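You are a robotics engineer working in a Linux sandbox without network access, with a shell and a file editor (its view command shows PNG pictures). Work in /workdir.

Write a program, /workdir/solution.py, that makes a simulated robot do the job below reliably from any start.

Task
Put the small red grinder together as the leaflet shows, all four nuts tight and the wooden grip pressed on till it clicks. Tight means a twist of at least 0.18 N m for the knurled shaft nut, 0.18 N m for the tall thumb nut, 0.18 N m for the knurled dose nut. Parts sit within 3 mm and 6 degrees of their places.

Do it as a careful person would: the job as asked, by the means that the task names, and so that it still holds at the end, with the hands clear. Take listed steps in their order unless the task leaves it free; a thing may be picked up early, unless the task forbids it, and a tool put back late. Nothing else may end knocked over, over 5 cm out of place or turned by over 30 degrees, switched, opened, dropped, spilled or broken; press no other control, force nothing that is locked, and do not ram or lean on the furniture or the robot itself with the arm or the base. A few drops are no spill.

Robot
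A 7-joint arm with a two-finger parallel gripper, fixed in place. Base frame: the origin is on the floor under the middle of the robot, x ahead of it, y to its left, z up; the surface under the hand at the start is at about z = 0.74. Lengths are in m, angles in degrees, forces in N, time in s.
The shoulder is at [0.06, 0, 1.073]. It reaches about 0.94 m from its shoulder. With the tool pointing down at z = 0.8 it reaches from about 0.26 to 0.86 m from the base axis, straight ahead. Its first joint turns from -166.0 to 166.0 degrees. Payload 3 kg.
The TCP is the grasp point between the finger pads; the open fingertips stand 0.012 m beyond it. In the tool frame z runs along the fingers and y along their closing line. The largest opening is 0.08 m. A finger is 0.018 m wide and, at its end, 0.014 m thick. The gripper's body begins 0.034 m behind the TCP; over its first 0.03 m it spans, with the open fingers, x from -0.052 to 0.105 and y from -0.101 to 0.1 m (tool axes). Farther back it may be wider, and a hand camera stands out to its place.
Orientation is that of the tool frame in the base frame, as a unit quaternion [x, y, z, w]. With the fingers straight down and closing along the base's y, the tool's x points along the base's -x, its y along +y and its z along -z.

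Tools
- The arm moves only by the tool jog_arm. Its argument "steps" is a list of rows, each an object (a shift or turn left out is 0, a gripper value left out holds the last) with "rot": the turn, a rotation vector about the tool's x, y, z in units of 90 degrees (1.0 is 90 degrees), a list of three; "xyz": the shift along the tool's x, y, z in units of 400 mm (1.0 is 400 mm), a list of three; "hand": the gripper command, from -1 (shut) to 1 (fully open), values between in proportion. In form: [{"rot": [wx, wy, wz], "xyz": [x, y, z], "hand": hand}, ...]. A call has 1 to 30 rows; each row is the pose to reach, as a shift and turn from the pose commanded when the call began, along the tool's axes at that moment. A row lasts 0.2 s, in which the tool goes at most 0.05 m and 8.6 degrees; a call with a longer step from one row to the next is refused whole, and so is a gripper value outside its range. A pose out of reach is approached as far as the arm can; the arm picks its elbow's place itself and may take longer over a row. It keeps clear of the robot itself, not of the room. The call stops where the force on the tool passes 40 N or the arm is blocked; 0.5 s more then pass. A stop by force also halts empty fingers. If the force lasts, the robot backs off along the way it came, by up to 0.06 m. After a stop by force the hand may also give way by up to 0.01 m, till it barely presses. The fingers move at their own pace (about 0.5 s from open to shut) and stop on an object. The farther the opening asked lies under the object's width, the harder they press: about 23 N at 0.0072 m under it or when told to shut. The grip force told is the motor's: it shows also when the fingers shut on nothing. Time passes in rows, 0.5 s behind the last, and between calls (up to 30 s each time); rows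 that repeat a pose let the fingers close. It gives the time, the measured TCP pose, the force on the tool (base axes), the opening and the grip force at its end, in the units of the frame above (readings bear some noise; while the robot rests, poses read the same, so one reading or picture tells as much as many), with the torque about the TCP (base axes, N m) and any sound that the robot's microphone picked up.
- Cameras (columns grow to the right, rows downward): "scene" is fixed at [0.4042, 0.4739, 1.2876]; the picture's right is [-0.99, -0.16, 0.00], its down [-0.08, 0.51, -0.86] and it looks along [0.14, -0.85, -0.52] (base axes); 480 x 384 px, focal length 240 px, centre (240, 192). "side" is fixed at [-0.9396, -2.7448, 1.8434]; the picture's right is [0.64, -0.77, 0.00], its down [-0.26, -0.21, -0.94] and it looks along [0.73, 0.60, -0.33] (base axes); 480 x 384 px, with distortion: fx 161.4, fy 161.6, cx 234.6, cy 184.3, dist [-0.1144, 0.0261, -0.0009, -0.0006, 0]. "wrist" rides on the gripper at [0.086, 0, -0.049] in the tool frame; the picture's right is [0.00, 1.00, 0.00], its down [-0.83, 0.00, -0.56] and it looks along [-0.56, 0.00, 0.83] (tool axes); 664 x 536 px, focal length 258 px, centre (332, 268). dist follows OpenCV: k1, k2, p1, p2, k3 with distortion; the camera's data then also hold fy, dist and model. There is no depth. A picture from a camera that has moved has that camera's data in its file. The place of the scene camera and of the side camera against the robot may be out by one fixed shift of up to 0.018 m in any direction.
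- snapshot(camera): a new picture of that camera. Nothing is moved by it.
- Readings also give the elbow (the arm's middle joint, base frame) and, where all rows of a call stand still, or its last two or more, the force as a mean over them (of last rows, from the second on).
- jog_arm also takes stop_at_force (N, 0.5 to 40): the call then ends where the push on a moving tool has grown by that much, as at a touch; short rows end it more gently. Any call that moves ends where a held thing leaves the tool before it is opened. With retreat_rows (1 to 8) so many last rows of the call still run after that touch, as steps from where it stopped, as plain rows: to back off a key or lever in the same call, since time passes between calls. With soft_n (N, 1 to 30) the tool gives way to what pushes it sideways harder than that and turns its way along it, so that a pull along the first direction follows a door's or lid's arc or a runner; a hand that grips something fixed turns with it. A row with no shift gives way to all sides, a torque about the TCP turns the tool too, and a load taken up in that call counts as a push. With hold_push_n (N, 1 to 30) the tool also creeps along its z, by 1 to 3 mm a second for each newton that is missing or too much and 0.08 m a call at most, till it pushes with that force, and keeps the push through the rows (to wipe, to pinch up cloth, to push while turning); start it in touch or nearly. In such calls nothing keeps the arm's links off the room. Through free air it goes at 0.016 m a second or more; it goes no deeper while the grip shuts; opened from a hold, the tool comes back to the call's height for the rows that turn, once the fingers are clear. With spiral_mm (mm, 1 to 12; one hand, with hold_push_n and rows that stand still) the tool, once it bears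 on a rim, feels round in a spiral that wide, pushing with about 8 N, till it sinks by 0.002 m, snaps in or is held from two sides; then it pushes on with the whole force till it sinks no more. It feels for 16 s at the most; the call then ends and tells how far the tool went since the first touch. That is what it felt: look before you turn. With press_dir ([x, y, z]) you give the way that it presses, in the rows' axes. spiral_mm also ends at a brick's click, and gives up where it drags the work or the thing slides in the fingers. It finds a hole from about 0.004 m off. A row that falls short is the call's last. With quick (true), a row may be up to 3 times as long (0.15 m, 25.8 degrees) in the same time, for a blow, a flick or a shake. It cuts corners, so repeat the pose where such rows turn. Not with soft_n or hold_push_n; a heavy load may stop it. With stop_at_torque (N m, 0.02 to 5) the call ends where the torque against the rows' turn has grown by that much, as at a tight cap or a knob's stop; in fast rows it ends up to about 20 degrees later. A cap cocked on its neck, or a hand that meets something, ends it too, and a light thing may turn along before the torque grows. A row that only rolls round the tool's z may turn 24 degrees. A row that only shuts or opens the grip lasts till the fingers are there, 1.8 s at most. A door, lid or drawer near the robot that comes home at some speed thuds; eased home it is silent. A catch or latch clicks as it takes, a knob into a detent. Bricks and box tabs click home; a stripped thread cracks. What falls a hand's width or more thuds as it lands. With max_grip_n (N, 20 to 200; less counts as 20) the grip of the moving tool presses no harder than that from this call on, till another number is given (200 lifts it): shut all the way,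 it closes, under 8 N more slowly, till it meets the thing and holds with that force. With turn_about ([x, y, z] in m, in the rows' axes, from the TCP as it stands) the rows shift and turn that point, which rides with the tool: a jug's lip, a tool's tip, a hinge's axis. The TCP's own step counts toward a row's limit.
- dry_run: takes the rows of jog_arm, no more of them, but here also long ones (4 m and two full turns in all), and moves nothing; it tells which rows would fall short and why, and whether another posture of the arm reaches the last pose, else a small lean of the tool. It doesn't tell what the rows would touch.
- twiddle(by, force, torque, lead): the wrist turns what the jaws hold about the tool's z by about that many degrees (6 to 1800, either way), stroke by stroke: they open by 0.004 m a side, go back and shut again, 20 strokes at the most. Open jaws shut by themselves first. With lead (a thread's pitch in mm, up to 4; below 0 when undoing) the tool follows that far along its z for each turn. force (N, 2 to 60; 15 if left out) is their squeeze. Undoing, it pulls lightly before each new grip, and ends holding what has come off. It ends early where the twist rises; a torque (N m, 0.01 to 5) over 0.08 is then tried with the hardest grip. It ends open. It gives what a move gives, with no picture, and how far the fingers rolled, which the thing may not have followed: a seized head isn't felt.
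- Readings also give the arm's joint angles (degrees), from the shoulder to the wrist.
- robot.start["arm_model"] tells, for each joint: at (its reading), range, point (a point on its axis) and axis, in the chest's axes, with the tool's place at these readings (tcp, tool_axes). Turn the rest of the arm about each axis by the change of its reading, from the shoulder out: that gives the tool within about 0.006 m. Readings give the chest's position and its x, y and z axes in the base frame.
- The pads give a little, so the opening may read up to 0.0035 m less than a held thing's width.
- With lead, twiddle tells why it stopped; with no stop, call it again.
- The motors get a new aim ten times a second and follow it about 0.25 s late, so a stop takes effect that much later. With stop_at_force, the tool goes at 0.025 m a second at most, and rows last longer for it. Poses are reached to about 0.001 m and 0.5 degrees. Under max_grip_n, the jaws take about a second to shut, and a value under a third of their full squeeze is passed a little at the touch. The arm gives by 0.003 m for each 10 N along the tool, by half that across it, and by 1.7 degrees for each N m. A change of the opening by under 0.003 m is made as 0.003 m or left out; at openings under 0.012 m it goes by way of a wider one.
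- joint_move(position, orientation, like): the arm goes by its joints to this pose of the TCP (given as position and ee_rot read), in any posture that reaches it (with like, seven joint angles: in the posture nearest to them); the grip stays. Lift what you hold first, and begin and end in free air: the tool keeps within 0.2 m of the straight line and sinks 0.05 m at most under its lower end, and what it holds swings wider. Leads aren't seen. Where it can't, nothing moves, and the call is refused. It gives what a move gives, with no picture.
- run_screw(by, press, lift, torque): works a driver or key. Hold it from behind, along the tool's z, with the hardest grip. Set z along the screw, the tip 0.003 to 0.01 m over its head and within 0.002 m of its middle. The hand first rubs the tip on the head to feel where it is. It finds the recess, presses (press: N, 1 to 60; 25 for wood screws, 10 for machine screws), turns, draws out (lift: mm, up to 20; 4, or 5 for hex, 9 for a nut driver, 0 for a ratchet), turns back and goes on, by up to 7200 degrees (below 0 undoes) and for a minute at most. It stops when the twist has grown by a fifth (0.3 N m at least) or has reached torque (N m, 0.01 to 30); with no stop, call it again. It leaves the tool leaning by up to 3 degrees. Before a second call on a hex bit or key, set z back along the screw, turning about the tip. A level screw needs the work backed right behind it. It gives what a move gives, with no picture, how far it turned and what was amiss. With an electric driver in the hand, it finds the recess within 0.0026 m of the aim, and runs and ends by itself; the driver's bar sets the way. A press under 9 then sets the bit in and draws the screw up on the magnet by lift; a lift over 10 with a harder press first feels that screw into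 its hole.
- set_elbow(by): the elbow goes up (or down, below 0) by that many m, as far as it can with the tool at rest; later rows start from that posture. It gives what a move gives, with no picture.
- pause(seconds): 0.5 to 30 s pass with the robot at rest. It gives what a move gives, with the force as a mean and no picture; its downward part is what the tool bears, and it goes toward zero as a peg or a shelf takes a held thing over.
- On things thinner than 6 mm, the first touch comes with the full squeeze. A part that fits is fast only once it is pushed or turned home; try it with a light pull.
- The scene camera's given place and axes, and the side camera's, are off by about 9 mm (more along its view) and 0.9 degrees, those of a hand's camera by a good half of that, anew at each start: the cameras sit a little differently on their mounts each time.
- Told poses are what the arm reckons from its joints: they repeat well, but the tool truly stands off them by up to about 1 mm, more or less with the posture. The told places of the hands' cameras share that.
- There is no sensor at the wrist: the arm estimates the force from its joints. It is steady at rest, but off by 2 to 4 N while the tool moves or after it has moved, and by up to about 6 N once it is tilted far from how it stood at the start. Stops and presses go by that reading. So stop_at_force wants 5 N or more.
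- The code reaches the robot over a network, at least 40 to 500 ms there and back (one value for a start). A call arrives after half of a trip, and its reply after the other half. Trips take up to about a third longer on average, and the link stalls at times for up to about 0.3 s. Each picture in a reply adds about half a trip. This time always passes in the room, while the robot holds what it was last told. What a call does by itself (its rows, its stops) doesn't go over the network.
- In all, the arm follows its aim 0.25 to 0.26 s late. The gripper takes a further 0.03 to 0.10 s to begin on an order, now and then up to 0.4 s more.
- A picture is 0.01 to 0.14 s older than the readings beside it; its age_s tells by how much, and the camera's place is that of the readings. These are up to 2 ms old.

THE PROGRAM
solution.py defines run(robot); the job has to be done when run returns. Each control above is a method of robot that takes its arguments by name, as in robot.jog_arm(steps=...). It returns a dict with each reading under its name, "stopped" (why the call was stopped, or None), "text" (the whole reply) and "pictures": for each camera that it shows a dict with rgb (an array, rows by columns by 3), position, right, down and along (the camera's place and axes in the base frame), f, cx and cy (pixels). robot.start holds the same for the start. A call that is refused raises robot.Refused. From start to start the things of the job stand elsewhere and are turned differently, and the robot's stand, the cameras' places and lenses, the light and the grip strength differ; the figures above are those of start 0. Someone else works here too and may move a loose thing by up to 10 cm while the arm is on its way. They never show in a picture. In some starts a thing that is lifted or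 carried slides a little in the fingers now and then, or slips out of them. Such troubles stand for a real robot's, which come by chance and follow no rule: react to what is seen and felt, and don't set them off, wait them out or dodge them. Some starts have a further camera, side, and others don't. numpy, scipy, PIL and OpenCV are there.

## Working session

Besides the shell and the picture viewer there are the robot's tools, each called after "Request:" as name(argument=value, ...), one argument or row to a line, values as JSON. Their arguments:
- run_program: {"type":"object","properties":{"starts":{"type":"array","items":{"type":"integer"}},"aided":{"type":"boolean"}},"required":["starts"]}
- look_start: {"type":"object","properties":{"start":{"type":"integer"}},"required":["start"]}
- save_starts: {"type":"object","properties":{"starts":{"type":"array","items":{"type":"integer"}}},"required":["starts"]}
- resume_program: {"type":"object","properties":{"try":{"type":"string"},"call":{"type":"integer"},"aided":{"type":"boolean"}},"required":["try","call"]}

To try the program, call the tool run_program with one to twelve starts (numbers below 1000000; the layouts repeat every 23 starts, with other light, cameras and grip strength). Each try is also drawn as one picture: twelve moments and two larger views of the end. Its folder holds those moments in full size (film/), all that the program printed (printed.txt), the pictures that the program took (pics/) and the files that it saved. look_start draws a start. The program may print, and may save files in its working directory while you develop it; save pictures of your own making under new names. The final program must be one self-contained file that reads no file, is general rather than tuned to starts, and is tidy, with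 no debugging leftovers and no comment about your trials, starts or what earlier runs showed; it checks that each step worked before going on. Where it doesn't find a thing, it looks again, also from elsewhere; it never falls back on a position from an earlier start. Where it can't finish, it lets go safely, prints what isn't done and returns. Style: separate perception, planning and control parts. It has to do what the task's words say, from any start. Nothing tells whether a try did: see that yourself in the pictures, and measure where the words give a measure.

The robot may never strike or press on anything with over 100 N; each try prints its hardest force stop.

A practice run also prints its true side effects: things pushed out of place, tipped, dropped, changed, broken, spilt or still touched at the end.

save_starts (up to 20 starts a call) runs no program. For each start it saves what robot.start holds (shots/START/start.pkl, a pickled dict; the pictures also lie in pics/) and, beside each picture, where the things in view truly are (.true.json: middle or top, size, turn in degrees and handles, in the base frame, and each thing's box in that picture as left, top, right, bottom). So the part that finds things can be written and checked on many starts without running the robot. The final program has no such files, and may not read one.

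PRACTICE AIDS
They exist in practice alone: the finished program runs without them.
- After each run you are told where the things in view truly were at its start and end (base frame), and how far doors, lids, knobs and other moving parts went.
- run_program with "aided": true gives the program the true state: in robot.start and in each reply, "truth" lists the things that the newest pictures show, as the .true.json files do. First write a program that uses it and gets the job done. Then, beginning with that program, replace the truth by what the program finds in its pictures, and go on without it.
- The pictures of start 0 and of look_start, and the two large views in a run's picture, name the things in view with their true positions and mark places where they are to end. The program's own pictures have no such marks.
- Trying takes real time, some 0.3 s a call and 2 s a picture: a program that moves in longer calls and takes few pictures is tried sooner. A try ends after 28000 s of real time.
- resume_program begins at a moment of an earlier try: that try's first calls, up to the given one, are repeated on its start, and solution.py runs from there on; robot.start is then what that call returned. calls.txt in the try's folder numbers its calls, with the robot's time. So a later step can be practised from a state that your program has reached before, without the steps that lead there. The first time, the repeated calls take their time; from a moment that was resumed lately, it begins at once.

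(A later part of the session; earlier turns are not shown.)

```bash
cd /workdir && cat src/f_plan.py
```

```text
def surface(shape, step):
    points = shape.skin(step)
    return np.float32(points[shape.distance(points) > -0.1 * step])


@functools.lru_cache(maxsize=None)
def finger_points(opening):
    return surface(Shape(*finger_blocks(opening, opening)), 4 * MM)


def placed(poses, points):
    """The points as each of the poses places them; x, y and z come first."""
    poses = np.float32(poses).transpose(1, 0, 2)[:3]
    return poses[..., :3] @ np.float32(points.T) + poses[..., 3:]


HAND_POINTS = surface(HAND, 11 * MM)
HAND_CORNERS = np.vstack([solid.hull() for solid in HAND.solids])
# Margins in mm, from the least that will do, and the cost of having none wider.
FINGER_MARGINS = ((1, 3.0), (2, 1.5), (3.5, 0.5), (6, 0.0))
HAND_MARGINS = ((3.5, 3.0), (7, 1.0), (13, 0.0))
PLAYS = ((6.5, 0.0), (4.5, 0.5), (2.8, 1.5))


class Relief:
    """The tops and undersides of things over a square of level cells."""

    def __init__(self, things, middle, reach, cell):
        self.low = np.float32(middle[:2]) - reach
        self.cell = cell
        self.size = int(2 * reach / cell)
        layers = np.full((2, self.size ** 2), -9, np.float32)
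        for thing in things:
            if (np.abs(thing.low + thing.high - 2 * middle) < thing.high - thing.low + 2 * reach)[:2].all():
                points = placed(thing.pose[None], thing.shape.skin(1.3 * cell))[:, 0]
                for layer, sign in zip(layers, (1, -1)):
                    np.maximum.at(layer, self.cells(points), sign * points[2])
        layers = layers.reshape(2, self.size, self.size)
        layers[:, [0, -1]] = layers[:, :, [0, -1]] = -9
        self.layers = [cv2.morphologyEx(layer, cv2.MORPH_CLOSE, np.ones((3, 3))) for layer in layers]
        self.grown = {}

    def cells(self, points):
        row, column = (np.clip((points[axis] - self.low[axis]) / self.cell, 0, self.size - 1).astype(np.int32)
                       for axis in (0, 1))
        return row * self.size + column

    def layer(self, index, margin):
        """The tops (0) or the negated undersides (1), grown by a margin in mm."""
        if (index, margin) not in self.grown:
            grow = cv2.dilate if margin > 0 else cv2.erode
            disc = cv2.getStructuringElement(cv2.MORPH_ELLIPSE, (2 * round(abs(margin) * MM / self.cell) + 1,) * 2)
            layer = grow(self.layers[index], disc) + np.float32(margin * MM)
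            layer[[0, -1]] = layer[:, [0, -1]] = -9
            self.grown[index, margin] = layer.ravel()
        return self.grown[index, margin]

    def crowding(self, points, margins, way=()):
        """The cost, for each set of points, of leaving by the corners of a way and then straight up."""
        costs = np.zeros(points.shape[1])
        stops = [np.zeros(3)] + [start + share * (end - start) for start, end in zip([np.zeros(3), *way], way)
                                 for share in (0.1, 0.25, 0.5, 0.75, 1)]
        for stop in stops:
            moved = points + np.float32(np.atleast_2d(stop)).T[..., None]
            cells, here = self.cells(moved), np.full(len(costs), np.inf)
            for margin, cost in margins:
                clear = moved[2] > self.layer(0, margin)[cells]
                if stop is not stops[-1]:
                    clear |= -moved[2] > self.layer(1, margin)[cells]
                here[clear.all(axis=1)] = cost
            costs = np.maximum(costs, here)
        return costs

    def clears(self, points, margin, way=()):
        return self.crowding(points, [(margin, 0.0)], way) == 0

    def covers(self, points):
        """Whether something hangs or lies over any of the points."""
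        undersides = -self.layer(1, -1.5)[self.cells(points)]
        return ((undersides > points[2] + 4 * MM) & (undersides < 8)).any()


class Room:
    """What the arm has to keep clear of: things, and a level floor."""

    def __init__(self, things, floor=TABLE):
        self.things = list(things)
        self.floor = floor
        self.reliefs = {}

    def without(self, thing):
        return Room([other for other in self.things if other is not thing], self.floor)

    def whole(self):
        return Relief(self.things, np.zeros(3), 1.2, 4 * MM)

    def astray(self):
        return Relief([thing for thing in self.things if thing.loose], np.zeros(3), 1.2, 8 * MM)

    def headroom(self, points):
        """How far each set of points may sink and stay well above things, wherever a loose one may have been put."""
        tops = np.maximum(self.whole.layer(0, 20)[self.whole.cells(points)],
                          self.astray.layer(0, 120)[self.astray.cells(points)] - 105 * MM)
        return (points[2] - np.maximum(tops, self.floor + 35 * MM)).min(axis=1)

    def about(self, point):
        key = tuple(np.round(point[:2] / 0.05))
        if key not in self.reliefs:
            self.reliefs[key] = Relief(self.things, np.r_[key, 0] * 0.05, 0.26, MM)
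        return self.reliefs[key]

    def heights(self, points):
        return points[2].min(axis=-1) - self.floor

    def crowding(self, balls):
        """The cost, for each set of the arm's balls, of being so near to things."""
        gaps = balls[..., 2].min(axis=1) - self.floor
        for thing in self.things:
            near = ((balls > thing.low - 80 * MM) & (balls < thing.high + 80 * MM)).all(axis=2)
            if near.any():
                np.minimum.at(gaps, np.nonzero(near)[0], thing.shape.distance(apply(inverse(thing.pose), balls[near])))
        return np.where(gaps > 51 * MM, 6 * np.maximum(0, (82 * MM - gaps) / (27 * MM)) ** 2, np.inf)


class Grasps:
    """Poses of the tool in a thing's frame. A row holds one grasp and those that the thing's symmetry makes of it."""

    def __init__(self, kind, grasps):
        poses, self.widths, self.costs = map(np.array, zip(*grasps))
        count = kind.folds or 36
        turns = np.array([frame(rotation=turn(Z * 2 * np.pi * index / count)) for index in range(count)])
        self.poses = turns @ poses[:, None]


def leaning(lean):
    """The tool's rotation when it points down, but for a lean about its closing line that raises the camera."""
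    return turn(Y * lean) @ np.diag([-1.0, 1, -1])


def pinches(kind, hold, lean, heights, backs):
    """The grasps of one hold with the tool leaning so far about the fingers' closing line."""
    rotation = leaning(lean)
    yaws = np.arange(0, 360 / kind.folds, 360 / hold.turns) * DEG if kind.folds else [0.0]
    touched = np.array(list(itertools.product((-3.5 * MM, 3.5 * MM), np.array([-1, 1]) * (hold.width / 2 - MM), [hold.span.mean()])))
    for (rank, height), place, back in itertools.product(heights, hold.places, backs if lean else [0]):
        pose = frame(np.r_[place, height] + back * np.sign(lean) * X - PAD_MIDDLE * rotation[:, 2], rotation)
        line = apply(inverse(pose), np.r_[place, 0] + np.linspace(*hold.span, 100)[:, None] * Z)
        contact = np.mean(np.abs(line[:, ::2] - [0, PAD_MIDDLE]).max(axis=1) < 8.5 * MM) * np.ptp(hold.span)
        cost = hold.cost + 0.4 * rank + back / (6 * MM) + 2 * max(0.0, 1 - contact / (9 * MM))
        for turned in (frame(rotation=turn(Z * yaw)) for yaw in yaws if contact > min(4 * MM, 0.9 * np.ptp(hold.span))):
            if (kind.shape.distance(apply(turned, np.r_[place, 0] + touched)).max() < 2 * MM
                    and kind.shape.distance(apply(turned @ pose, finger_points(hold.width + 2 * MM))).min() > 0.2 * MM):
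                yield turned @ pose, hold.width, cost


@functools.lru_cache(maxsize=None)
def fitting_grasps(kind):
    """Every pinch across the thing's axis by which it can be fitted."""
    leans = np.r_[0:45:5, 45:141 if kind.rolls else 61:7.5] * DEG
    grasps = []
    for hold, lean in itertools.product(kind.holds, np.r_[leans, -leans[1:]]):
        lowest = hold.floor + 1.8 * MM + 8.6 * MM * np.cos(lean) + 9 * MM * abs(np.sin(lean))
        grasps += pinches(kind, hold, lean, enumerate(np.unique(np.maximum(hold.heights, lowest))), hold.backs)
    return Grasps(kind, grasps)


@functools.lru_cache(maxsize=None)
def turning_grasps(kind):
    """Pinches across the thing's axis from every side, its underside too."""
    grasps = []
    for hold, lean in itertools.product([*kind.holds, *kind.spare_holds], np.arange(-174, 181, 6) * DEG):
        heights = [(0, hold.span.mean()), *enumerate(hold.heights, 1), *enumerate(hold.span.sum() - hold.heights, 1)]
        grasps += pinches(kind, hold, lean, heights, (0, 4 * MM)[:1 + (hold.width > 8 * MM)])
    return Grasps(kind, grasps)


@functools.lru_cache(maxsize=None)
def slanting_grasps(kind):
    """Pinches of a lying thing by its ends or corners: good enough to shift it, but not to fit it."""
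    skin, grasps = kind.shape.skin(MM), []
    skin = skin[np.abs(skin[:, 0]) < 3 * MM]
    for slant, height, lean, back in itertools.product(
            np.arange(-70, 71, 10) * DEG, np.linspace(0.2, 0.8, 5) * kind.shape.high[2],
            np.arange(-40, 41, 10) * DEG, np.array([0, 3.5]) * MM):
        flat = turn(X * slant) @ np.array([-Y, Z, -X]).T
        strip = (skin - height * Z) @ flat
        strip = strip[np.abs(strip[:, 0]) < 9 * MM]
        ends = np.array([strip[side * strip[:, 1] > (side * strip[:, 1]).max() - 0.4 * MM].mean(axis=0) for side in (-1, 1)])
        width, skew = round(np.ptp(strip[:, 1]) / (2 * MM)) * 2 * MM, np.abs(ends[:, 0]).max()
        if skew < 5.5 * MM:
            pose = frame(height * Z + flat @ [0, ends[:, 1].mean(), -back], flat @ turn(Y * lean)) @ frame(-PAD_MIDDLE * Z)
            if kind.shape.distance(apply(pose, finger_points(width + 4 * MM))).min() > 0.2 * MM:
                grasps.append((pose, width, (skew + back) / (3 * MM)))
    return Grasps(kind, grasps)


def releases(kind, grasp):
    """The rotations at which a thing so gripped may be let go over the table, and the cost of how it will then lie."""
    leans = np.arange(-180, 180, 6)
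    rotations = np.array([leaning(lean * DEG) for lean in leans]) @ grasp[:3, :3].T
    rests = kind.tips_to(rotations)
    costs = (rests + np.roll(rests, 1) + np.roll(rests, -1)) / (12 * DEG) + tilt(rotations) / (6 * DEG)
    return [(rotation, cost) for lean, rotation, cost in zip(leans, rotations, costs) if -55 < lean < 75]


class Access(NamedTuple):
    """How the hand gets at a thing: its way out when open, and its way out when it holds the thing."""
    cost: float
    thing: Thing
    grasp: np.ndarray
    joints: np.ndarray
    width: float
    opening: float
    open_way: tuple
    held_way: tuple


class Site:
    """The ways to get at a thing at one pose among others, worked out as they are asked for.

    For a place where the thing is to be put, held_way says how it gets there; it goes ahead of the hand.
    """

    def __init__(self, chain, others, thing, grasps, held_way=None, cost=0.0):
        self.chain = chain
        self.others = others
        self.thing = thing
        self.grasps = grasps
        self.held_way = held_way
        self.tools = thing.pose @ grasps.poses
        lean = np.pi - tilt(self.tools)
        lowest = self.tools[..., 2, 3] + (self.tools[..., 2, :3] @ HAND_CORNERS.T).min(axis=-1) - others.floor
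        self.costs = np.where(lean < 75 * DEG, cost + (lean / (30 * DEG)) ** 2, np.inf)
        self.costs += np.where(lowest > 3.5 * MM, np.maximum(0, 1 - lowest / (10 * MM)), np.inf)
        if held_way:
            self.costs[(self.tools[..., :3, 3] - thing.middle) @ held_way[-1] < 0] = np.inf
        self.accesses = {}

    def own(self):
        return Relief([self.thing], self.thing.middle, self.thing.shape.span + 20 * MM, MM)

    def lifts(self):
        """The ways by which the thing itself can leave its place, and their costs."""
        if self.held_way is not None:
            return [(self.held_way, 0.0)]
        points = placed(self.thing.pose[None], self.thing.shape.skin(2 * MM))
        near, rise = self.others.about(self.thing.middle), 4 * MM * Z
        ways = [(rise, rise + 45 * MM * level(angle)) for angle in np.arange(0, 360, 30) * DEG]
        return [((), 0.0)] * (not near.covers(points)) + [(way, 1.5) for way in ways if near.clears(points, -1.5, way)[0]]

    def passes(self, points, margin, way):
        """Whether each set of points gets past the thing itself: by a straight way, if there is one, and then up."""
        free = self.own.clears(points + np.float32(way[0]).T[..., None] if way else points, margin)
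        for share in (0, 0.15, 0.35, 0.6) if way else ():
            local = apply(inverse(self.thing.pose), points.transpose(1, 2, 0) + share * way[0][:, None])
            near = np.linalg.norm(local - self.thing.shape.middle, axis=2) < self.thing.shape.span + margin * MM
            free[np.nonzero(near)[0][self.thing.shape.distance(local[near]) < 0.6 * margin * MM]] = False
        return free

    def best(self, rows):
        """For each row of grasps, the cheapest access or None."""
        fresh = [row for row in rows if row not in self.accesses]
        self.accesses.update(dict.fromkeys(fresh))
        for width in np.unique(self.grasps.widths[fresh]):
            wanted = np.isin(np.arange(len(self.costs)), fresh) & (self.grasps.widths == width)
            chosen = np.argwhere(np.isfinite(self.costs) & wanted[:, None])
            for (row, _), access in zip(chosen, self.assess(tuple(chosen.T), width) if len(chosen) else ()):
                if access.cost < (self.accesses[row].cost if self.accesses[row] else np.inf):
                    self.accesses[row] = access
        return [self.accesses[row] for row in rows]

    def assess(self, chosen, width):
        tools, near = self.tools[chosen], self.others.about(self.thing.middle)
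        hand, shut = placed(tools, HAND_POINTS), placed(tools, finger_points(width))
        costs, openings, backed = np.full(len(tools), np.inf), np.zeros(len(tools)), np.zeros(len(tools), bool)
        back = -60 * MM * tools[:, :3, 2]
        for slanting in (False, True):
            rest = np.flatnonzero((costs > 2) & (tools[:, 2, 2] > -0.98) if slanting else costs > 0)
            way = (back[rest],) if slanting else ()
            extra = slanting + near.crowding(hand[:, rest], HAND_MARGINS, way)
            extra[~self.passes(hand[:, rest], HAND_MARGINS[0][0], way)] = np.inf
            for play, cost in PLAYS:
                opening = float(np.clip(width + 2 * play * MM, 13 * MM, 80 * MM))
                live = extra + cost < costs[rest]
                index, live_way = rest[live], tuple(corner[live] for corner in way)
                fingers = placed(tools[index], finger_points(opening))
                total = extra[live] + cost + near.crowding(fingers, FINGER_MARGINS, live_way)
                better = (total < costs[index]) & self.passes(fingers, 1, live_way) & (self.others.heights(fingers) > MM)
                costs[index[better]], openings[index[better]], backed[index[better]] = total[better], opening, slanting
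< truncated lines 296-356 >
...       self.chain = chain
        self.shunned = []

    def seats(self, others, step, body, grasps):
        """The sites at which a step's part may be let go: on its seat or, where that is too tight, just above."""
        return [Site(self.chain, others, Thing(step.kind, shifted(step.landing(body), drop * Z)), grasps,
                     tuple(body[:3, :3] @ corner for corner in way), drop / (2.5 * MM))
                for drop in step.drops for way in step.ways]

    def spare_spot(self, others, thing):
        """The spot on the table that is farthest from other things and still in easy reach."""
        relief, body = Room(others.things + [thing]).whole, next(other for other in others.things if other.kind is BODY)
        spots = apply(body.pose, np.mgrid[-140:200:4, -500:501:4, 0:1].reshape(3, -1).T * MM)
        free, lofty = (cv2.distanceTransform(np.uint8(relief.layers[0] < top), cv2.DIST_L2, 5).ravel()[relief.cells(spots.T)]
                       * relief.cell for top in (0, TABLE + 40 * MM))
        reach = np.linalg.norm((spots - self.chain.shoulder)[:, :2], axis=1)
        merits = (np.minimum(free, thing.shape.span + max(0.06, 2 * thing.shape.high[2])) + 0.4 * np.minimum(lofty, 0.15)
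                  - 30 * (reach - 0.55) ** 4 - 0.02 * np.linalg.norm(spots - thing.middle, axis=1))
        return spots[merits.argmax()]

    def spare_places(self, others, thing, grasps):
        """Sites on a spare spot, with the thing turned every way in which it can rest."""
        spot = self.spare_spot(others, thing)
        rests = [(0, 0.0), (90, 0.0), (102, 0.5), (115, 1.5)] if thing.kind.rolls else [(0, 0.0)]
        return [Site(self.chain, others, Thing(thing.kind, frame(spot, turn(Z * yaw * DEG)) @ thing.kind.resting(rest)),
                     grasps, (), cost)
                for rest, cost in rests for yaw in (range(0, 360, 45) if rest or thing.kind.folds else [0])]

    def tipped_places(self, others, thing, grasps):
        """Sites on or just over a spare spot for a thing that is held one way; the more upright it ends, the cheaper."""
        spot, sites = self.spare_spot(others, thing), []
        for (rotation, cost), drop, yaw in itertools.product(
                releases(thing.kind, grasps.poses[0, 0]), (0, 5 * MM, 10 * MM, 16 * MM), range(0, 360, 45)):
            pose = frame(spot + drop * Z, turn(Z * yaw * DEG)) @ thing.kind.grounded(rotation)
            sites.append(Site(self.chain, others, Thing(thing.kind, pose), grasps, (), 3 + drop / (4 * MM) + cost))
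        return sites

    def picks(self, others, thing, grasps):
        """The sites at which the thing can be picked up. Grasps like those that have failed there cost more."""
        sites = [Site(self.chain, others, version, grasps) for version in thing.versions()]
        for site, tool in itertools.product(sites, self.shunned):
            if np.linalg.norm(tool[:3, 3] - thing.middle) < thing.shape.span + 10 * MM:
                site.costs += 3 * np.exp(-((site.tools - tool)[..., :3, :3] ** 2).sum(axis=(2, 3)) / 0.4)
        return sites

    def placing(self, sites):
        """The best access at any of the sites, for a thing that is already held."""
        best = None
        for site in sorted(sites, key=lambda site: site.costs.min()):
            if site.costs.min() < (best.cost if best else np.inf):
                best = min(filter(None, [best, *site.best([0])]), key=lambda access: access.cost, default=None)
        return best

    def transfer(self, room, thing, step, body):
        """The next move that brings the thing to the step's seat, and whether it ends there.

        If it cannot go there at once, it is put down elsewhere to be gripped anew, or a neighbour is put aside.
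        """
        others, grasps = room.without(thing), fitting_grasps(thing.kind)
        picks, seats = self.picks(others, thing, grasps), self.seats(others, step, body, grasps)
        direct = pair(picks, seats)
        if direct and direct.cost < 11:
            return direct, True
        move = self.freeing(room, thing) or self.detour(others, picks, seats, direct.cost + 3 if direct else np.inf)
        if not move and not (direct and direct.cost < 16) and tilt(thing.pose) > 10 * DEG:
            move = self.righting(others, thing)
        if not move and not direct and thing.lying and thing.kind.rolls:
            move = self.aside(room, thing, slanting_grasps(thing.kind))
        return (move, False) if move else (direct, True)

    def detour(self, others, picks, seats, limit):
        """The best move to a spare place from which the thing can go on to its seat."""
        best, thing, grasps = None, picks[0].thing, picks[0].grasps
        for place in self.spare_places(others, thing, grasps):
            first = pair(picks, [place], limit)
            if first:
                settled = Thing(thing.kind, thing.kind.settled(place.thing.pose))
                second = pair(self.picks(others, settled, grasps), seats, min(limit - first.cost, 11))
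                if second:
                    best, limit = first, 0.85 * (first.cost + second.cost)
        return best

    def righting(self, others, thing):
        """A move that turns a fallen thing as far toward upright as the hand can, and lets it tip the rest of the way."""
        grasps, picks, best = turning_grasps(thing.kind), [], None
        for site in self.picks(others, thing, grasps):
            rows = np.flatnonzero(np.isfinite(site.costs.min(axis=1)))
            picks += [(grasps.costs[row] + pick.cost, pick) for row, pick in zip(rows, site.best(rows)) if pick]
        picks.sort(key=lambda entry: entry[0] + min(cost for _, cost in releases(thing.kind, entry[1].grasp)))
        for cost, pick in picks[:12]:
            place = self.placing(self.tipped_places(others, thing, Grasps(thing.kind, [(pick.grasp, pick.width, 0.0)])))
            if place and tilt(place.thing.pose) < max(tilt(thing.pose) - 30 * DEG, 10 * DEG):
                best = min(filter(None, [best, Transfer(cost + place.cost, pick, place)]), key=lambda move: move.cost)
        return best

    def aside(self, room, thing, grasps, limit=np.inf):
        others = room.without(thing)
        return pair(self.picks(others, thing, grasps), self.spare_places(others, thing, grasps), limit)

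    def freeing(self, room, thing):
        """A move that takes away a loose neighbour that is in the way."""
        points, effort = thing.points(), self.effort(room.things, thing, 12)
        gaps = {other: other.shape.distance(apply(inverse(other.pose), points)).min() - (other.high[2] - TABLE)
                for other in room.things if other.loose and other is not thing}
        near = [other for other in sorted(gaps, key=gaps.get) if gaps[other] < 0.05]
        for gone in [[other] for other in near] + [near] * (len(near) > 1):
            if self.effort([other for other in room.things if other not in gone], thing, 12) < effort - 2:
                for other in gone:
                    move = self.aside(room, other, fitting_grasps(other.kind), 12)
                    if move:
                        return move
        return None

    def effort(self, things, thing, limit):
        """The least cost of getting at the thing among the others, up to a limit."""
        sites = self.picks(Room(things).without(thing), thing, fitting_grasps(thing.kind))
        there_and_back = pair(sites, sites, 2 * limit)
        return there_and_back.pick.cost if there_and_back else limit

    def walled_in(self, room, thing, earlier, body):
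        """Whether the parts of the earlier steps, once fitted, will be in the arm's way to the thing."""
        fixed = [other for other in room.things if not other.loose]
        later = self.effort(fixed + [Thing(step.kind, body @ step.seat) for step in earlier], thing, 12)
        return later > 4 and later > self.effort(fixed, thing, 12) + 1.5

    def vantage(self, room, joints, mount, points, distance, earlier=(), leans=(34, 22, 46, 10, 58)):
        """A tool pose and posture from which the camera sees the points, from another side than the earlier views."""
        target = points.mean(axis=0)
        choices = list(itertools.product((1, 1.2, 1.45, 1.8), range(len(leans)), np.arange(0, 360, 20) * DEG))
        cameras = np.array([gaze(target, scale * distance, azimuth, leans[rank] * DEG) for scale, rank, azimuth in choices])
        tools = cameras @ inverse(mount.true)
        postures, slack = self.chain.solve(tools)
        moving = placed(tools, np.vstack([HAND_POINTS, finger_points(0.08)]))
        costs = (np.array([3 * (scale - 1) + 0.25 * rank for scale, rank, _ in choices])
                 + self.chain.strain(postures, slack) + 0.2 * np.abs(postures - joints).max(axis=1)
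                 + 3 * room.crowding(self.chain.links(postures)))
        costs[~room.whole.clears(moving, 24) | (moving[2].min(axis=1) < max(room.floor, TABLE + 0.1) + 20 * MM)] = np.inf
        for view in earlier:
            angle = np.arccos(np.clip(cameras[:, :3, 2] @ unit(target - view.camera[:3, 3]), -1, 1))
            costs += 4 * np.maximum(0, 1 - angle / (55 * DEG))
        screens = [(thing.shape, thing.pose) for thing in room.things if thing.high[2] > points[:, 2].min() + 20 * MM]
        best, limit = None, np.inf
        for index in np.argsort(costs):
            if costs[index] >= limit:
                break
            cost = costs[index] + 6 * screened(points, cameras[index, :3, 3], screens).mean()
            if cost < limit:
                best, limit = (tools[index], postures[index]), cost - 0.2
        return best

    def stance(self, room, strokes, opening):
        """Of some strokes (lists of tool poses), the one with the most room and ease, with its first posture."""
        tools = np.vstack(strokes)
        postures, slack = self.chain.solve(tools)
        near = room.about(tools[0, :3, 3])
        costs = (self.chain.strain(postures, slack) + room.crowding(self.chain.links(postures))
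                 + near.crowding(placed(tools, HAND_POINTS), HAND_MARGINS)
                 + near.crowding(placed(tools, finger_points(opening)), FINGER_MARGINS)).reshape(len(strokes), -1).sum(axis=1)
        if costs.min() == np.inf:
            return None
        return strokes[costs.argmin()], postures[costs.argmin() * len(strokes[0])]

    def swing(self, room, first, last, moving, margin, lowest):
        """The tool's poses as the joints go from one posture to another; None if things or a least height are in the way."""
        postures = np.linspace(first, last, 2 + int(np.abs(last - first).max() / (1.5 * DEG)))
        arc = self.chain.forward(postures)[0]
        points = placed(arc, moving)
        free = points[2].min() > lowest and room.whole.clears(points, margin).all()
        return arc if free and room.crowding(self.chain.links(postures)).max() < 1.5 + 30 / margin ** 2 else None

    def climb(self, room, tool, joints, height, moving):
        """The poses by which the tool gets up to a height, and the posture there.

        It rises straight as far as that is easy for the arm, and then at a slant toward easier reach.
        """
        rise = max(0.0, height - tool[2, 3])
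        straight = np.array([shifted(tool, share * rise * Z) for share in np.linspace(0, 1, 2 + int(rise / 0.025))])
        postures, slack = self.chain.solve(straight, joints)
        easy = (slack > np.clip(slack[0] - DEG, 0, 6 * DEG)) & (postures[:, 3] < 158 * DEG)
        top = np.argmin(np.r_[easy[1:], False])
        if top == len(straight) - 1:
            return straight[top:], postures[top]
        outward = (tool[:3, 3] - self.chain.shoulder) * [1, 1, 0]
        easier = heading(outward) + np.pi * (np.linalg.norm(outward) > 0.5)
        further, ends = self.chain.solve(np.array([
            shifted(straight[-1], shift * level(easier + side * DEG))
            for shift in (0.03, 0.06, 0.1, 0.16, 0.24) for side in (0, 30, -30, 60, -60)]), postures[top])
        for posture in further[self.chain.ease(further, ends) > 6 * DEG]:
            arc = self.swing(room, postures[top], posture, moving, 4, room.floor)
            if arc is not None:
                return np.vstack([straight[top:top + 1], arc[1:]]), posture
        top = np.argmin(np.r_[(slack[1:] >= 0) & (postures[1:, 3] < 173 * DEG), False])
        return straight[top:top + 1], postures[top]

    def skim(self, room, postures, moving, ends):
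        """The tool's poses for the postures, lowered as far as things, the arm and the heights of the two ends allow."""
        arc = self.chain.forward(postures)[0]
        most = np.maximum(0, room.headroom(placed(arc, moving)))
        most[[0, -1]] = np.minimum(most[[0, -1]], arc[[0, -1], 2, 3] - ends)
        drops, easy = np.zeros(len(arc)), np.ones(len(arc), bool)
        for share in (0.25, 0.5, 0.75, 1):
            joints, slack = self.chain.solve(np.array([shifted(pose, -share * drop * Z) for pose, drop in zip(arc, most)]), postures)
            easy &= self.chain.strain(joints, slack) + room.crowding(self.chain.links(joints)) < 4
            easy &= (self.chain.ease(joints, slack) > 5 * DEG) & (joints[:, 5] > 10 * DEG)
            drops[easy] = share * most[easy]
        along = np.cumsum([0] + [max(shift, 0.2 * swing) for shift, swing in map(apart, arc, arc[1:])])
        drops = (drops + 1.2 * np.maximum(0, np.abs(along - along[:, None]) - 15 * MM)).min(axis=1)
        return np.array([shifted(pose, -max(0.0, drop) * Z) for pose, drop in zip(arc, drops)])

    def route(self, room, start, joints, goal, goal_joints, carried, low):
        """Legs of tool poses from start to goal: up, across as the joints swing, and down.

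        carried are the points of the fingers and of what they hold, in the tool's frame. On the way across they
        stay above all that is loose, since it may have been moved. A low way spares what slips a deep fall.
        """
        moving = np.vstack([HAND_POINTS, carried])
        lowest = max(room.floor, TABLE + 0.1) + 15 * MM
        for height in np.arange(min(start[2, 3], goal[2, 3]), TABLE + 0.6, 0.02):
            if all(placed(tool[None], moving)[2].min() + max(0.0, height - tool[2, 3]) > lowest for tool in (start, goal)):
                rising, first = self.climb(room, start, joints, height, moving)
                sinking, last = self.climb(room, goal, goal_joints, height, moving)
                arc = self.swing(room, first, last, moving, 16, lowest)
                if arc is not None:
                    if low:
                        ends = [tool[2, 3] if len(way) == 1 else way[-1][2, 3] for tool, way in ((start, rising), (goal, sinking))]
                        arc = self.skim(room, np.linspace(first, last, len(arc)), moving, ends)
                    way = np.vstack([rising[:-1], arc, sinking[:-1][::-1]])
                    return [way[:1], way[1:], goal[None]]
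        return None
```

```bash
cd /workdir && cat src/b_kit.py
```

```text
# The grinder's frame has its origin on the table under the burr shaft, x toward the doser and y
# toward the lever. A part's frame has its origin in the middle of its foot, z up as it is fitted.

TABLE = 0.74
PITCH = 1.25 * MM
PAD_MIDDLE = 3.4 * MM
TOP_LOW, TOP_HIGH = np.array([-260, -605]) * MM, np.array([284, 605]) * MM

# Colours against the table's: the middle and the width of log green, log red/green and log blue/green.
TINTS = {
    "black": ((-1.5, 0.04, 0.02), (0.7, 0.15, 0.15)), "steel": ((0, 0, 0.01), (1.6, 0.11, 0.13)),
    "brass": ((-0.3, 0.24, -0.78), (1.2, 0.18, 0.32)), "blue": ((-0.6, -0.35, 0.4), (1.2, 0.3, 0.3)),
    "red": ((-0.8, 1.05, -0.03), (1.2, 0.55, 0.25)), "wood": ((-0.1, 0.25, -0.34), (0.9, 0.14, 0.17)),
    "amber": ((-0.28, 0.34, -0.46), (0.8, 0.16, 0.2)), "pale blue": ((-0.1, -0.14, 0.07), (0.7, 0.09, 0.11))}
ANY_TEXTURE, PLAIN, TOOTHED = ((0, 1), (1, 1)), ((0.5, 0.75), (1.15, 0.5)), ((0.45, 0.65), (0.4, 1.4))


def lugs(inner, outer):
    """The two brackets by which a fixture is screwed to the table."""
    return [solid for side in (1, -1) for solid in (
        Block((-11.5, 11.5), (side * inner, side * outer), (0, 2.6)),
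        Round(2.6, 6, 4, at=(0, side * (outer - 10)), rims="b"))]


def knob(foot, top, radius):
    return Round(foot, top - 3, radius, rims="b"), Round(top - 3, top, (radius, radius - 1.5), rims="t")


def finger_blocks(inner, outer):
    """The room that the fingers sweep between two openings."""
    return [Block((-width, width), (side * (inner / 2 / MM + near), side * (outer / 2 / MM + far)), span)
            for side in (1, -1) for width, near, far, span in
            ((9, 0, 14, (-6, 12)), (10.5, 7, 21, (-19, -4)), (11, 13, 27, (-34, -16)))]


HAND = Shape(Block((-22, 22), (-102, 102), (-34, -60)), Block((-31, 31), (-103, 103), (-55, -105)),
             Block((-52, -22), (-19, 19), (-34, -80)),
             Block((24, 52), (-24, 24), (-121, -95), pitch=-34.5), Block((31, 92), (-24, 24), (-66, -100)),
             Round(-170, -105, 46), Block((-30, 30), (-92, 0), (-105, -152)))


class Hold:
    """A stretch of a thing that the fingers can pinch, in mm.

    The pads' middle goes to one of the heights, the lowest by choice, and the fingers stay above the floor.
    It may stop short of the axis by one of the backs. Places lie off the axis, on a wall; turns is the
    number of ways round the axis that are tried.
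    """

    def __init__(self, width, span, heights, floor=-99, backs=(0,), places=((0, 0),), turns=36, cost=0.0):
        self.width = width * MM
        self.span = np.array(span) * MM
        self.heights = np.array(heights) * MM
        self.floor = floor * MM
        self.backs = np.array(backs) * MM
        self.places = np.array(places) * MM
        self.turns = turns
        self.cost = cost


def wall(radius):
    return (0, radius), (0, -radius)


class Kind:
    """A kind of thing on the table.

    It has a drawing, a colour, and looks the same so many times in a turn (folds; 0 if it is round). textures weigh
    a match by how busy its top or its underside looks. A thing that rolls may lie or stand on its head from the start.
    The spare holds serve only to turn it over when it has fallen.
    """

    def __init__(self, name, tint, folds, *solids, holds=(), spare_holds=(), rolls=False, reversible=False,
                 textures=(ANY_TEXTURE, ANY_TEXTURE)):
        self.name = name
        self.tint = tint
        self.folds = folds
        self.shape = Shape(*solids)
        self.holds = holds
        self.spare_holds = spare_holds
        self.rolls = rolls
        self.reversible = reversible
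        self.textures = textures

    def centre(self):
        """Its centre of mass."""
        cells = np.mgrid[tuple(map(slice, self.shape.low, self.shape.high, [41j] * 3))].reshape(3, -1).T
        return cells[self.shape.distance(cells) < 0].mean(axis=0)

    def grounded(self, rotation):
        """The pose, so turned, in which it touches a level top at height 0 with its middle over the origin."""
        middle = rotation @ (self.shape.middle * Z)
        return frame((-middle[0], -middle[1], -(self.shape.skin(2 * MM) @ rotation[2]).min()), rotation)

    def resting(self, degrees):
        return self.grounded(turn(Y * degrees * DEG))

    def tips_to(self, rotations):
        """For a full circle of rotations, the tilt at which it comes to rest when it is let go at each."""
        heights = -((self.shape.skin(2 * MM) - self.centre) @ rotations[:, 2].T).min(axis=0)
        here = every = np.arange(len(rotations))
        for _ in every:
            around = (here[:, None] + [0, -1, 1]) % len(every)
            here = around[every, heights[around].argmin(axis=1)]
        return tilt(rotations[here])

    def settled(self, pose):
        """The pose in which it comes to rest on the table when it is let go at the given one."""
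        spot = np.r_[apply(pose, self.shape.middle)[:2], TABLE]
        if pose[2, 2] > 0.9:
            return frame(spot, turn(Z * heading(pose[:3, 0]))) @ self.resting(0)
        return frame(spot, turn(Z * heading(pose[:3, 2]))) @ self.resting(90)


class Thing:
    """A thing on the table, as last seen."""

    def __init__(self, kind, pose, loose=False):
        self.kind = kind
        self.loose = loose
        self.move(pose)

    def move(self, pose):
        self.pose = pose
        corners = apply(pose, np.vstack([solid.hull() for solid in self.shape.solids]))
        self.low, self.high = corners.min(axis=0), corners.max(axis=0)

    @property
    def shape(self):
        return self.kind.shape

    @property
    def middle(self):
        return apply(self.pose, self.shape.middle)

    @property
    def lying(self):
        return abs(self.pose[2, 2]) < 0.7

    def versions(self):
        """A copy of the thing, and if its ends are alike, one taken the other way up."""
        flipped = self.pose @ frame(self.shape.high[2] * Z, turn(X * np.pi))
        return [Thing(self.kind, pose) for pose in [self.pose] + [flipped] * self.kind.reversible]

    def points(self):
        return apply(self.pose, self.shape.skin(self.shape.span / 2))


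BODY = Kind(
    "grinder body", "red", 1,
    Block((-73, 198), (-73.7, 73.7), (0, 16)),
    Round(16, 133, 66, rims="b"), Round(133, 145, 66.8),
    Round(145, 160, 4.7, rims="b"), Round(160, 174, 3.9, rims="t"),
    *(Round(145, 189, 3.8, at=(0, side * 54)) for side in (1, -1)),
    Block((62.2, 70.2), (-14.3, 14.3), (100, 176.4)), Block((31.5, 62.2), (-10.7, 10.7), (145, 162.5)),
    Round(86, 100, 48, at=(112, 0), rims="b"), Round(100, 108, 48, bore=45.3, at=(112, 0), rims="t"),
    Round(100, 157, 4, at=(112, 0)),
    Block((103.4, 120.6), (40, 100), (85, 90)), Round(90, 102, 2.8, at=(112, 90)),
    *(Block((72, 184), (side * 51.2, side * 60.2), (16, 24), edges="x") for side in (1, -1)),
    *(Block((184, 196), (side * 52, side * 60.2), (16, 24), edges="") for side in (1, -1)),
    Block((72, 79), (-60, 60), (16, 24), edges=""),
    *(Block((58, 135), (side * 29, side * 35), (47, 53), edges="") for side in (1, -1)),
    *lugs(74, 97))
EASEL = Kind("easel", "steel", 1,
             Block((-190, 0), (-209, 209), (0, 3)), Block((-3, 0), (-209, 209), (0, 305), pitch=-30),
             *(Block((-174, -171), (side * 122, side * 127), (-55, 163), pitch=17, edges="") for side in (1, -1)))
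NEXT_TABLE = Kind("things on the next table", "wood", 1, Block((-300, 300), (-790, -680), (0, 100)))
RACK = Kind("rack", "wood", 2, Block((-19.5, 19.5), (-105, 105), (0, 10.3)), *lugs(105, 127),
            *(Round(10.3, 20, 3, at=(0, 55 * place), rims="") for place in (-1.5, -0.5, 0.5, 1.5)))
STAND = Kind("ring stand", "wood", 2, Round(0, 16, 36, bore=22), *lugs(35, 56))
CARRIER = Kind("burr carrier", "steel", 3, Round(0, 8, 25.5), Round(8, 15, 12, bore=4.8),
               *(Block((25, 28.5), (-2, 2), (0, 8), yaw=120 * lug) for lug in range(3)),
               holds=[Hold(24, (8, 15), [17], floor=8), Hold(51, (0, 8), [9], floor=0, cost=0.5)],
               textures=(PLAIN, PLAIN))
RING = Kind("burr ring", "steel", 0, Round(0, 9, 25, bore=12.8),
            holds=[Hold(50, (0, 9), [9, 12.5, 14], floor=0)], textures=(TOOTHED, PLAIN))
SHAFT_NUT = Kind("shaft nut", "brass", 0, Round(0, 14, 15, bore=4.1), reversible=True,
                 holds=[Hold(30, (0, 14), [10, 16], floor=0)])
SPRING = Kind("spring", "blue", 0, Round(1.2, 20.8, 6.5, bore=4.8), Block((5, 6), (-0.5, 0.5), (0, 22), edges=""),
              rolls=True, reversible=True, holds=[Hold(14, (0, 22), [12, 17, 22], backs=(0, 4, 6, 8))])
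HOUSING = Kind("burr housing", "brass", 1, Round(0, 34, 35.9), Round(34, 50, 27, bore=22.7),
               *(Block((-10, 10), (side * 34, side * 64), (21.5, 25.8)) for side in (1, -1)),
               *(Round(25.8, 25.85, 4.4, at=(0, side * 54), rims="t") for side in (1, -1)),
               holds=[Hold(54, (34, 50), [44, 50], floor=34)], spare_holds=[Hold(72, (0, 20), [5], turns=12, cost=1)])
THUMB_NUT = Kind("thumb nut", "black", 0, Round(0, 24, 8), Round(24, 38, 13), rolls=True,
                 holds=[Hold(26, (24, 38), [31, 36], backs=(0, 3)), Hold(16, (0, 24), [5, 10], backs=(0, 4), cost=1.5)])
STAR = Kind("doser star", "steel", 6, Round(0, 20, 11, bore=4.4),
            *(Block((10, 37), (-1.5, 1.5), (0, 12), yaw=30 + 60 * vane) for vane in range(6)),
            holds=[Hold(22, (12, 20), [21.5], floor=12)],
            spare_holds=[Hold(3, (0, 12), [2], places=((30, 0), (34, 0), (-30, 0), (-34, 0)), turns=12)])
PLATE = Kind("dose plate", "brass", 0, Round(0, 3, 29), Round(3, 14, 11, bore=4.4),
             holds=[Hold(22, (3, 14), [13, 17], floor=3)], spare_holds=[Hold(58, (0, 3), [5])])
SWEEPER = Kind("sweeper", "steel", 2, Round(0, 12, 11, bore=4.4),
               *(Block((-2, 2), (side * 10, side * 34), (0, 7)) for side in (1, -1)),
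               holds=[Hold(22, (0, 12), [10, 15], floor=0)], spare_holds=[Hold(68, (0, 7), [7], turns=4, cost=1)])
DOSE_NUT = Kind("dose nut", "red", 0, Round(0, 18, 14, bore=4.1), reversible=True,
                holds=[Hold(28, (0, 18), [12, 19], floor=0)])
GLASS = Kind("doser glass", "pale blue", 1, Round(0, 78, 43, bore=40, gap=28),
             *(Block((40, 43), (-1, 1), (0, 78), yaw=side * 28) for side in (1, -1)),
             reversible=True, holds=[Hold(4, (0, 78), [68, 73], places=wall(41))])
GRIP = Kind("wooden grip", "wood", 0, Round(0, 13, 9.1, rims="b"), Round(13, 27.5, (9.1, 12.2), rims=""),
            Round(27.5, 33.7, (12.2, 11), rims="t"), Round(33.7, 36, (11, 4), rims=""), rolls=True,
            holds=[Hold(24, (22, 33), [27, 31], backs=(0, 3)), Hold(18, (0, 14), [1, 5], backs=(0, 4), cost=1.5)])
SMALL_LID = Kind("small lid", "steel", 0, Round(0, 6, 39, rims="b"), Round(6, 9, 44), *knob(9, 30, 8),
                 holds=[Hold(16, (9, 28), [20, 26, 30], floor=9)])
HOPPER = Kind("hopper", "amber", 0, Round(0, 10, 19, bore=14, rims="b"), Round(10, 20, 22, bore=14, rims=""),
              Round(20, 61, (22, 55), bore=(18, 52.5), rims=""), Round(61, 98, 55, bore=52.5, rims="t"),
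              holds=[Hold(3.3, (61, 98), [88, 93], places=wall(53.4))])
GUARD = Kind("finger guard", "black", 0, Round(0, 37, 20, rims=""), Round(37, 40, 30), *knob(40, 75, 7),
             holds=[Hold(14, (40, 73), [64, 71], floor=40)], spare_holds=[Hold(60, (37, 40), [42], cost=1)])
LARGE_LID = Kind("large lid", "black", 0, Round(0, 6, 51, rims="b"), Round(6, 9, 56), *knob(9, 30, 8),
                 holds=[Hold(16, (9, 28), [20, 26, 30], floor=9)])
TRAY = Kind("grounds tray", "black", 2, Block((-56, 56), (-48, 48), (0, 2.5), edges=""),
            *(Block((-54, 54), (side * inner, side * 49.7), (2.5, 15.6), edges=edges)
              for side in (1, -1) for inner, edges in ((47.5, ""), (49.6, "x"))),
            *(Block((side * inner, side * 57.7), (-46, 46), (2.5, 15.6), edges=edges)
              for side in (1, -1) for inner, edges in ((55.5, ""), (57.6, "y"))),
            holds=[Hold(2.5, (2, 16), [12.5], floor=4.5, turns=2, cost=0.02 * (40 - abs(along)),
                        places=((along, 48.7), (along, -48.7))) for along in (-40, -25, 0, 25, 40)])


# All that is to be found besides the body and the easels, the easiest first.
INVENTORY = (TRAY, LARGE_LID, HOPPER, GLASS, SMALL_LID, HOUSING, RACK, STAND, GUARD, PLATE, CARRIER, RING, STAR,
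             SWEEPER, SHAFT_NUT, DOSE_NUT, THUMB_NUT, THUMB_NUT, GRIP, SPRING, SPRING)


class Step:
    """One part of the leaflet, in mm in the grinder's frame.

    The part meets its shaft or socket `entry` above its seat. It comes straight down or by one of the ways (corners,
    counted from the end), and is left `proud` or `short` of its seat; finish names what takes it the rest of the way.
    It may be let go one of the drops too high. A keyed part has to face the right way; the others spin freely.
    """

    def __init__(self, kind, seat, entry, proud=0, short=0, finish=None, yaw=0, keyed=False, drops=(0, 4, 8), ways=((),)):
        self.kind = kind
        self.seat = frame(np.array(seat) * MM, turn(Z * yaw * DEG))
        self.entry = entry * MM
        self.offset = np.array([short, 0, proud]) * MM
        self.finish = finish
        self.keyed = keyed
        self.drops = np.array(drops) * MM
        self.ways = [np.array(way) * MM for way in ways]

    def landing(self, body):
        return body @ shifted(self.seat, self.offset)

    def takes(self, pose, wanted, finished, aligned):
        """Whether a pose is near enough to the wanted one. Till it is finished, a part may stand off more."""
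        off, shape = inverse(wanted) @ pose, self.kind.shape
        shift = (apply(off, shape.middle) - shape.middle) / (np.array([4, 4, 2.8]) * MM + 0.4 * self.offset * (not finished))
        swing, most = turn_vector(off), (5 if finished else 9) * DEG
        return (np.linalg.norm(shift) < 1 and np.hypot(*swing[:2]) < min(most, 3 * MM / shape.high[1])
                and abs(swing[2]) * bool(self.kind.folds) * aligned < most)


STEPS = (
    Step(CARRIER, (0, 0, 145), 29),
    Step(RING, (0, 0, 153), 21),
    Step(SHAFT_NUT, (0, 0, 162), 12, proud=7, finish="screw", drops=(0,)),
    *(Step(SPRING, (0, side * 54, 145), 44, drops=(0, 6, 12, 18)) for side in (1, -1)),
    Step(HOUSING, (0, 0, 147), 27, keyed=True),
    *(Step(THUMB_NUT, (0, side * 54, 173), 16, proud=7, finish="screw", drops=(0,)) for side in (1, -1)),
    Step(STAR, (112, 0, 100), 57),
    Step(PLATE, (112, 0, 120), 37),
    Step(SWEEPER, (112, 0, 134), 23),
    Step(DOSE_NUT, (112, 0, 146), 11, proud=7, finish="screw", drops=(0,)),
    Step(GLASS, (112, 0, 100), 77, yaw=180, keyed=True),
    Step(GRIP, (112, 90, 90), 12, proud=4, finish="press", drops=(0,)),
    Step(SMALL_LID, (112, 0, 172), 6),
    Step(HOPPER, (0, 0, 184), 13),
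    Step(GUARD, (0, 0, 198), 85, drops=(0, 4, 8, 14)),
    Step(LARGE_LID, (0, 0, 276), 6),
    Step(TRAY, (137, 0, 16), 17, short=39, finish="push", keyed=True, drops=(0,),
         ways=[((0, 0, 1.5), (28, side * 1.5, 1.5), (28, -side * 1.5, 1.5), (28, -side * 1.5, 17), (28, side * 104, 17))
               for side in (1, -1)]))


# The parts that stay in sight and that later work might disturb.
OUTERMOST = (GRIP, SMALL_LID, LARGE_LID)
```

```bash
cd /workdir && for k in 70 74; do grep -B3 -A2 'no free way' runs/017_start$k/log.txt | cut -c1-200; echo; done; sed -n 296,358p src/f_plan.py
```

```text
  #894 snap
 match s0.41 (array([ 53.1, 165.2,  16.9]), 't150', 'TRUTH off[ 0.2 -0.2  0.1] tilt150 yaw2')
  #895 jog_[24, 12] t2357 [-54.  169.3 233.4] l24 F[3.1 0.4 1.3] o0.0 g30 q[  27   65   22   29  -21  112 -183]
 SETBACK there is no free way
  #896 jog_[24, 12] t2360 [-52.  168.7 244.4] l24 F[ 0.  -0.3  0.5] o0.0 g31 q[  29   68   17   22  -18  116 -185] out of reach, approached as far as the arm can: row 4 (row 4: the arm is stretched; s
  #897 jog_[21, 12] t2362 [-50.8 168.7 256.2] l24 F[-0.9 -0.3  1.8] o0.0 g31 q[  29   65   16   26  -17  115 -185] out of reach, approached as far as the arm can: row 4 (row 4: the arm is stretched; s
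--
  #902 jog_[12, 12] t2369 [-44.9 166.4 288.3] l24 F[ 1.1 -0.9  2.5] o0.0 g30 q[  32   59    5   30   -7  115 -187] out of reach, approached as far as the arm can: row 3 (row 3: the arm is stretched; s
  #903 jog_[11, 12] t2370 [-44.  166.8 291.5] l24 F[2.8 1.3 0.9] o0.0 g30 q[  32   62    5   25   -7  117 -187] out of reach, approached as far as the arm can: row 2 (row 2: the arm is stretched; shor
  #904 jog_[10, 12] t2371 [-43.1 166.2 294.4] l24 F[2.  0.5 0. ] o0.0 g31 q[  32   61    5   25   -7  117 -187] out of reach, approached as far as the arm can: row 2 (row 2: the arm is stretched; shor
 SETBACK there is no free way
  #905 jog_[11] t2374 [-16.2 308.4 319.9] l1 F[2.6 0.2 1.7] o0.0 g30 q[  23   32   -3   75    2   74 -141]
  #907 snap

  #264 jog_[7, 12] t531 [ -45.2 -533.9  286.1] l24 F[-0.5 -0.8  0. ] o37.1 g0 q[ 94  68 -13  24   1  67  31] out of reach, approached as far as the arm can: row 3 (row 3: the arm is stretched; short b
  #265 jog_[6, 12] t532 [ -45.1 -533.3  290.5] l24 F[-0.7 -0.6  0.4] o37.1 g0 q[ 95  66 -14  27   1  66  32] out of reach, approached as far as the arm can: row 2 (row 2: the arm is stretched; short b
  #266 jog_[5, 12] t533 [ -44.8 -533.1  293.2] l24 F[-0.7 -0.4  0.1] o37.1 g0 q[ 95  66 -14  27   0  67  32] out of reach, approached as far as the arm can: row 2 (row 2: the arm is stretched; short b
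 SETBACK there is no free way
  #267 jog_[14] t537 [ 174.  -364.6  343.5] l12 F[ 0.3  0.8 -0.2] o37.1 g0 q[ 90  12   4 100 -10  77 -43]
  #269 snap
--
 search 0.5 0s found [] missing ['burr carrier']
 SETBACK something is not where it was
  #557 jog_[24, 12] t1107 [  -5.7 -591.   248.7] l24 F[ 0.4 -0.3 -1.5] o37.1 g0 q[  88   73   26   24  -33   63 -160]
 SETBACK there is no free way
  #558 jog_[24, 12] t1110 [  -4.4 -590.5  256.1] l24 F[-0.3  0.2 -1.4] o37.1 g0 q[  88   70   21   26  -28   62 -160] out of reach, approached as far as the arm can: row 3 (row 3: the arm is stretched
  #559 jog_[22, 12] t1111 [  -3.4 -589.   275.6] l24 F[ 0.2  0.8 -0.7] o37.1 g0 q[  92   66    5   29  -12   61 -163] out of reach, approached as far as the arm can: row 6 (row 6: the arm is stretched
--
  #564 jog_[9, 12] t1118 [  -0.5 -585.2  312.5] l25 F[-0.6 -1.  -0.6] o37.1 g0 q[  96   63   -5   30   -2   63 -165] out of reach, approached as far as the arm can: row 2 (row 2: the arm is stretched;
  #565 jog_[8, 12] t1119 [  -0.4 -584.9  316.2] l25 F[-0.3 -1.1 -0.5] o37.1 g0 q[  95   64   -4   28   -2   64 -165] out of reach, approached as far as the arm can: row 2 (row 2: the arm is stretched;
  #566 jog_[8, 12] t1120 [  -0.1 -584.3  318.6] l25 F[ 0.3 -1.3 -0.3] o37.1 g0 q[  95   65   -4   25   -2   66 -165] out of reach, approached as far as the arm can: row 2 (row 2: the arm is stretched;
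 SETBACK there is no free way
  #567 jog_[25] t1127 [  62.2 -490.4  324.3] l0 F[-0.8  0.5  0.5] o37.1 g0 q[105  47 -26  53  19  84 -15]
  #569 snap

        lift = np.full(len(tools), -1)
        for number, (way, cost) in enumerate(self.lifts):
            rest = np.flatnonzero(np.isfinite(costs) & (lift < 0))
            extra = 0.5 * near.crowding(shut[:, rest], FINGER_MARGINS, way) + cost
            good = np.isfinite(extra) & near.clears(hand[:, rest], HAND_MARGINS[0][0], way)
            costs[rest[good]] += extra[good]
            lift[rest[good]] = number
        costs[lift < 0] = np.inf
        joints, live = np.zeros((len(tools), 7)), lift >= 0
        if live.any():
            joints[live], slack = self.chain.solve(tools[live])
            costs[live] += (self.costs[chosen][live] + self.chain.strain(joints[live], slack)
                            + self.others.crowding(self.chain.links(joints[live])))
            for corner in (self.held_way or ())[-2:]:
                costs[live] += self.chain.strain(*self.chain.solve(frame(corner) @ tools[live], joints[live])) / 2
        return [Access(costs[index], self.thing, grasp, joints[index], width, openings[index],
                       (back[index],) if backed[index] else (), self.lifts[lift[index]][0] if live[index] else ())
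                for index, grasp in enumerate(self.grasps.poses[chosen])]


class Transfer(NamedTuple):
    cost: float
    pick: Access
    place: Access


def pair(picks, places, limit=np.inf):
    """The cheapest way to take a thing from one of the picks to one of the places without letting go."""
    costs, best = picks[0].grasps.costs, None
    for pick, place in itertools.product(picks, places) if picks[0].lifts else ():
        bounds = costs + pick.costs.min(axis=1) + place.costs.min(axis=1)
        order = np.argsort(bounds)
        for rows in np.array_split(order, 1 + pick.costs.size // 150):
            rows = rows[bounds[rows] < limit]
            if not len(rows):
                break
            rows = [row for row, first in zip(rows, pick.best(rows))
                    if first and costs[row] + first.cost + place.costs[row].min() < limit]
            for row, first, last in zip(rows, pick.best(rows), place.best(rows)):
                if last and costs[row] + first.cost + last.cost < limit:
                    best = Transfer(costs[row] + first.cost + last.cost, first, last)
                    limit = best.cost
    return best


def raised(tool, height):
    """The tool's pose lifted, if need be, till the fingertips are at that height."""
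    return shifted(tool, max(0.0, height - apply(tool, finger_points(30 * MM))[:, 2].min()) * Z)


def gaze(target, distance, azimuth, lean):
    """A camera that looks at the target, leaning from straight down toward the azimuth."""
    rotation = turn(Z * azimuth) @ turn(-Y * lean) @ np.array([Y, X, -Z])
    return frame(target - distance * rotation[:, 2], rotation)


class Planner:
    """Chooses grasps, places to look from and ways between them."""

    def __init__(self, chain):
        self.chain = chain
        self.shunned = []
```

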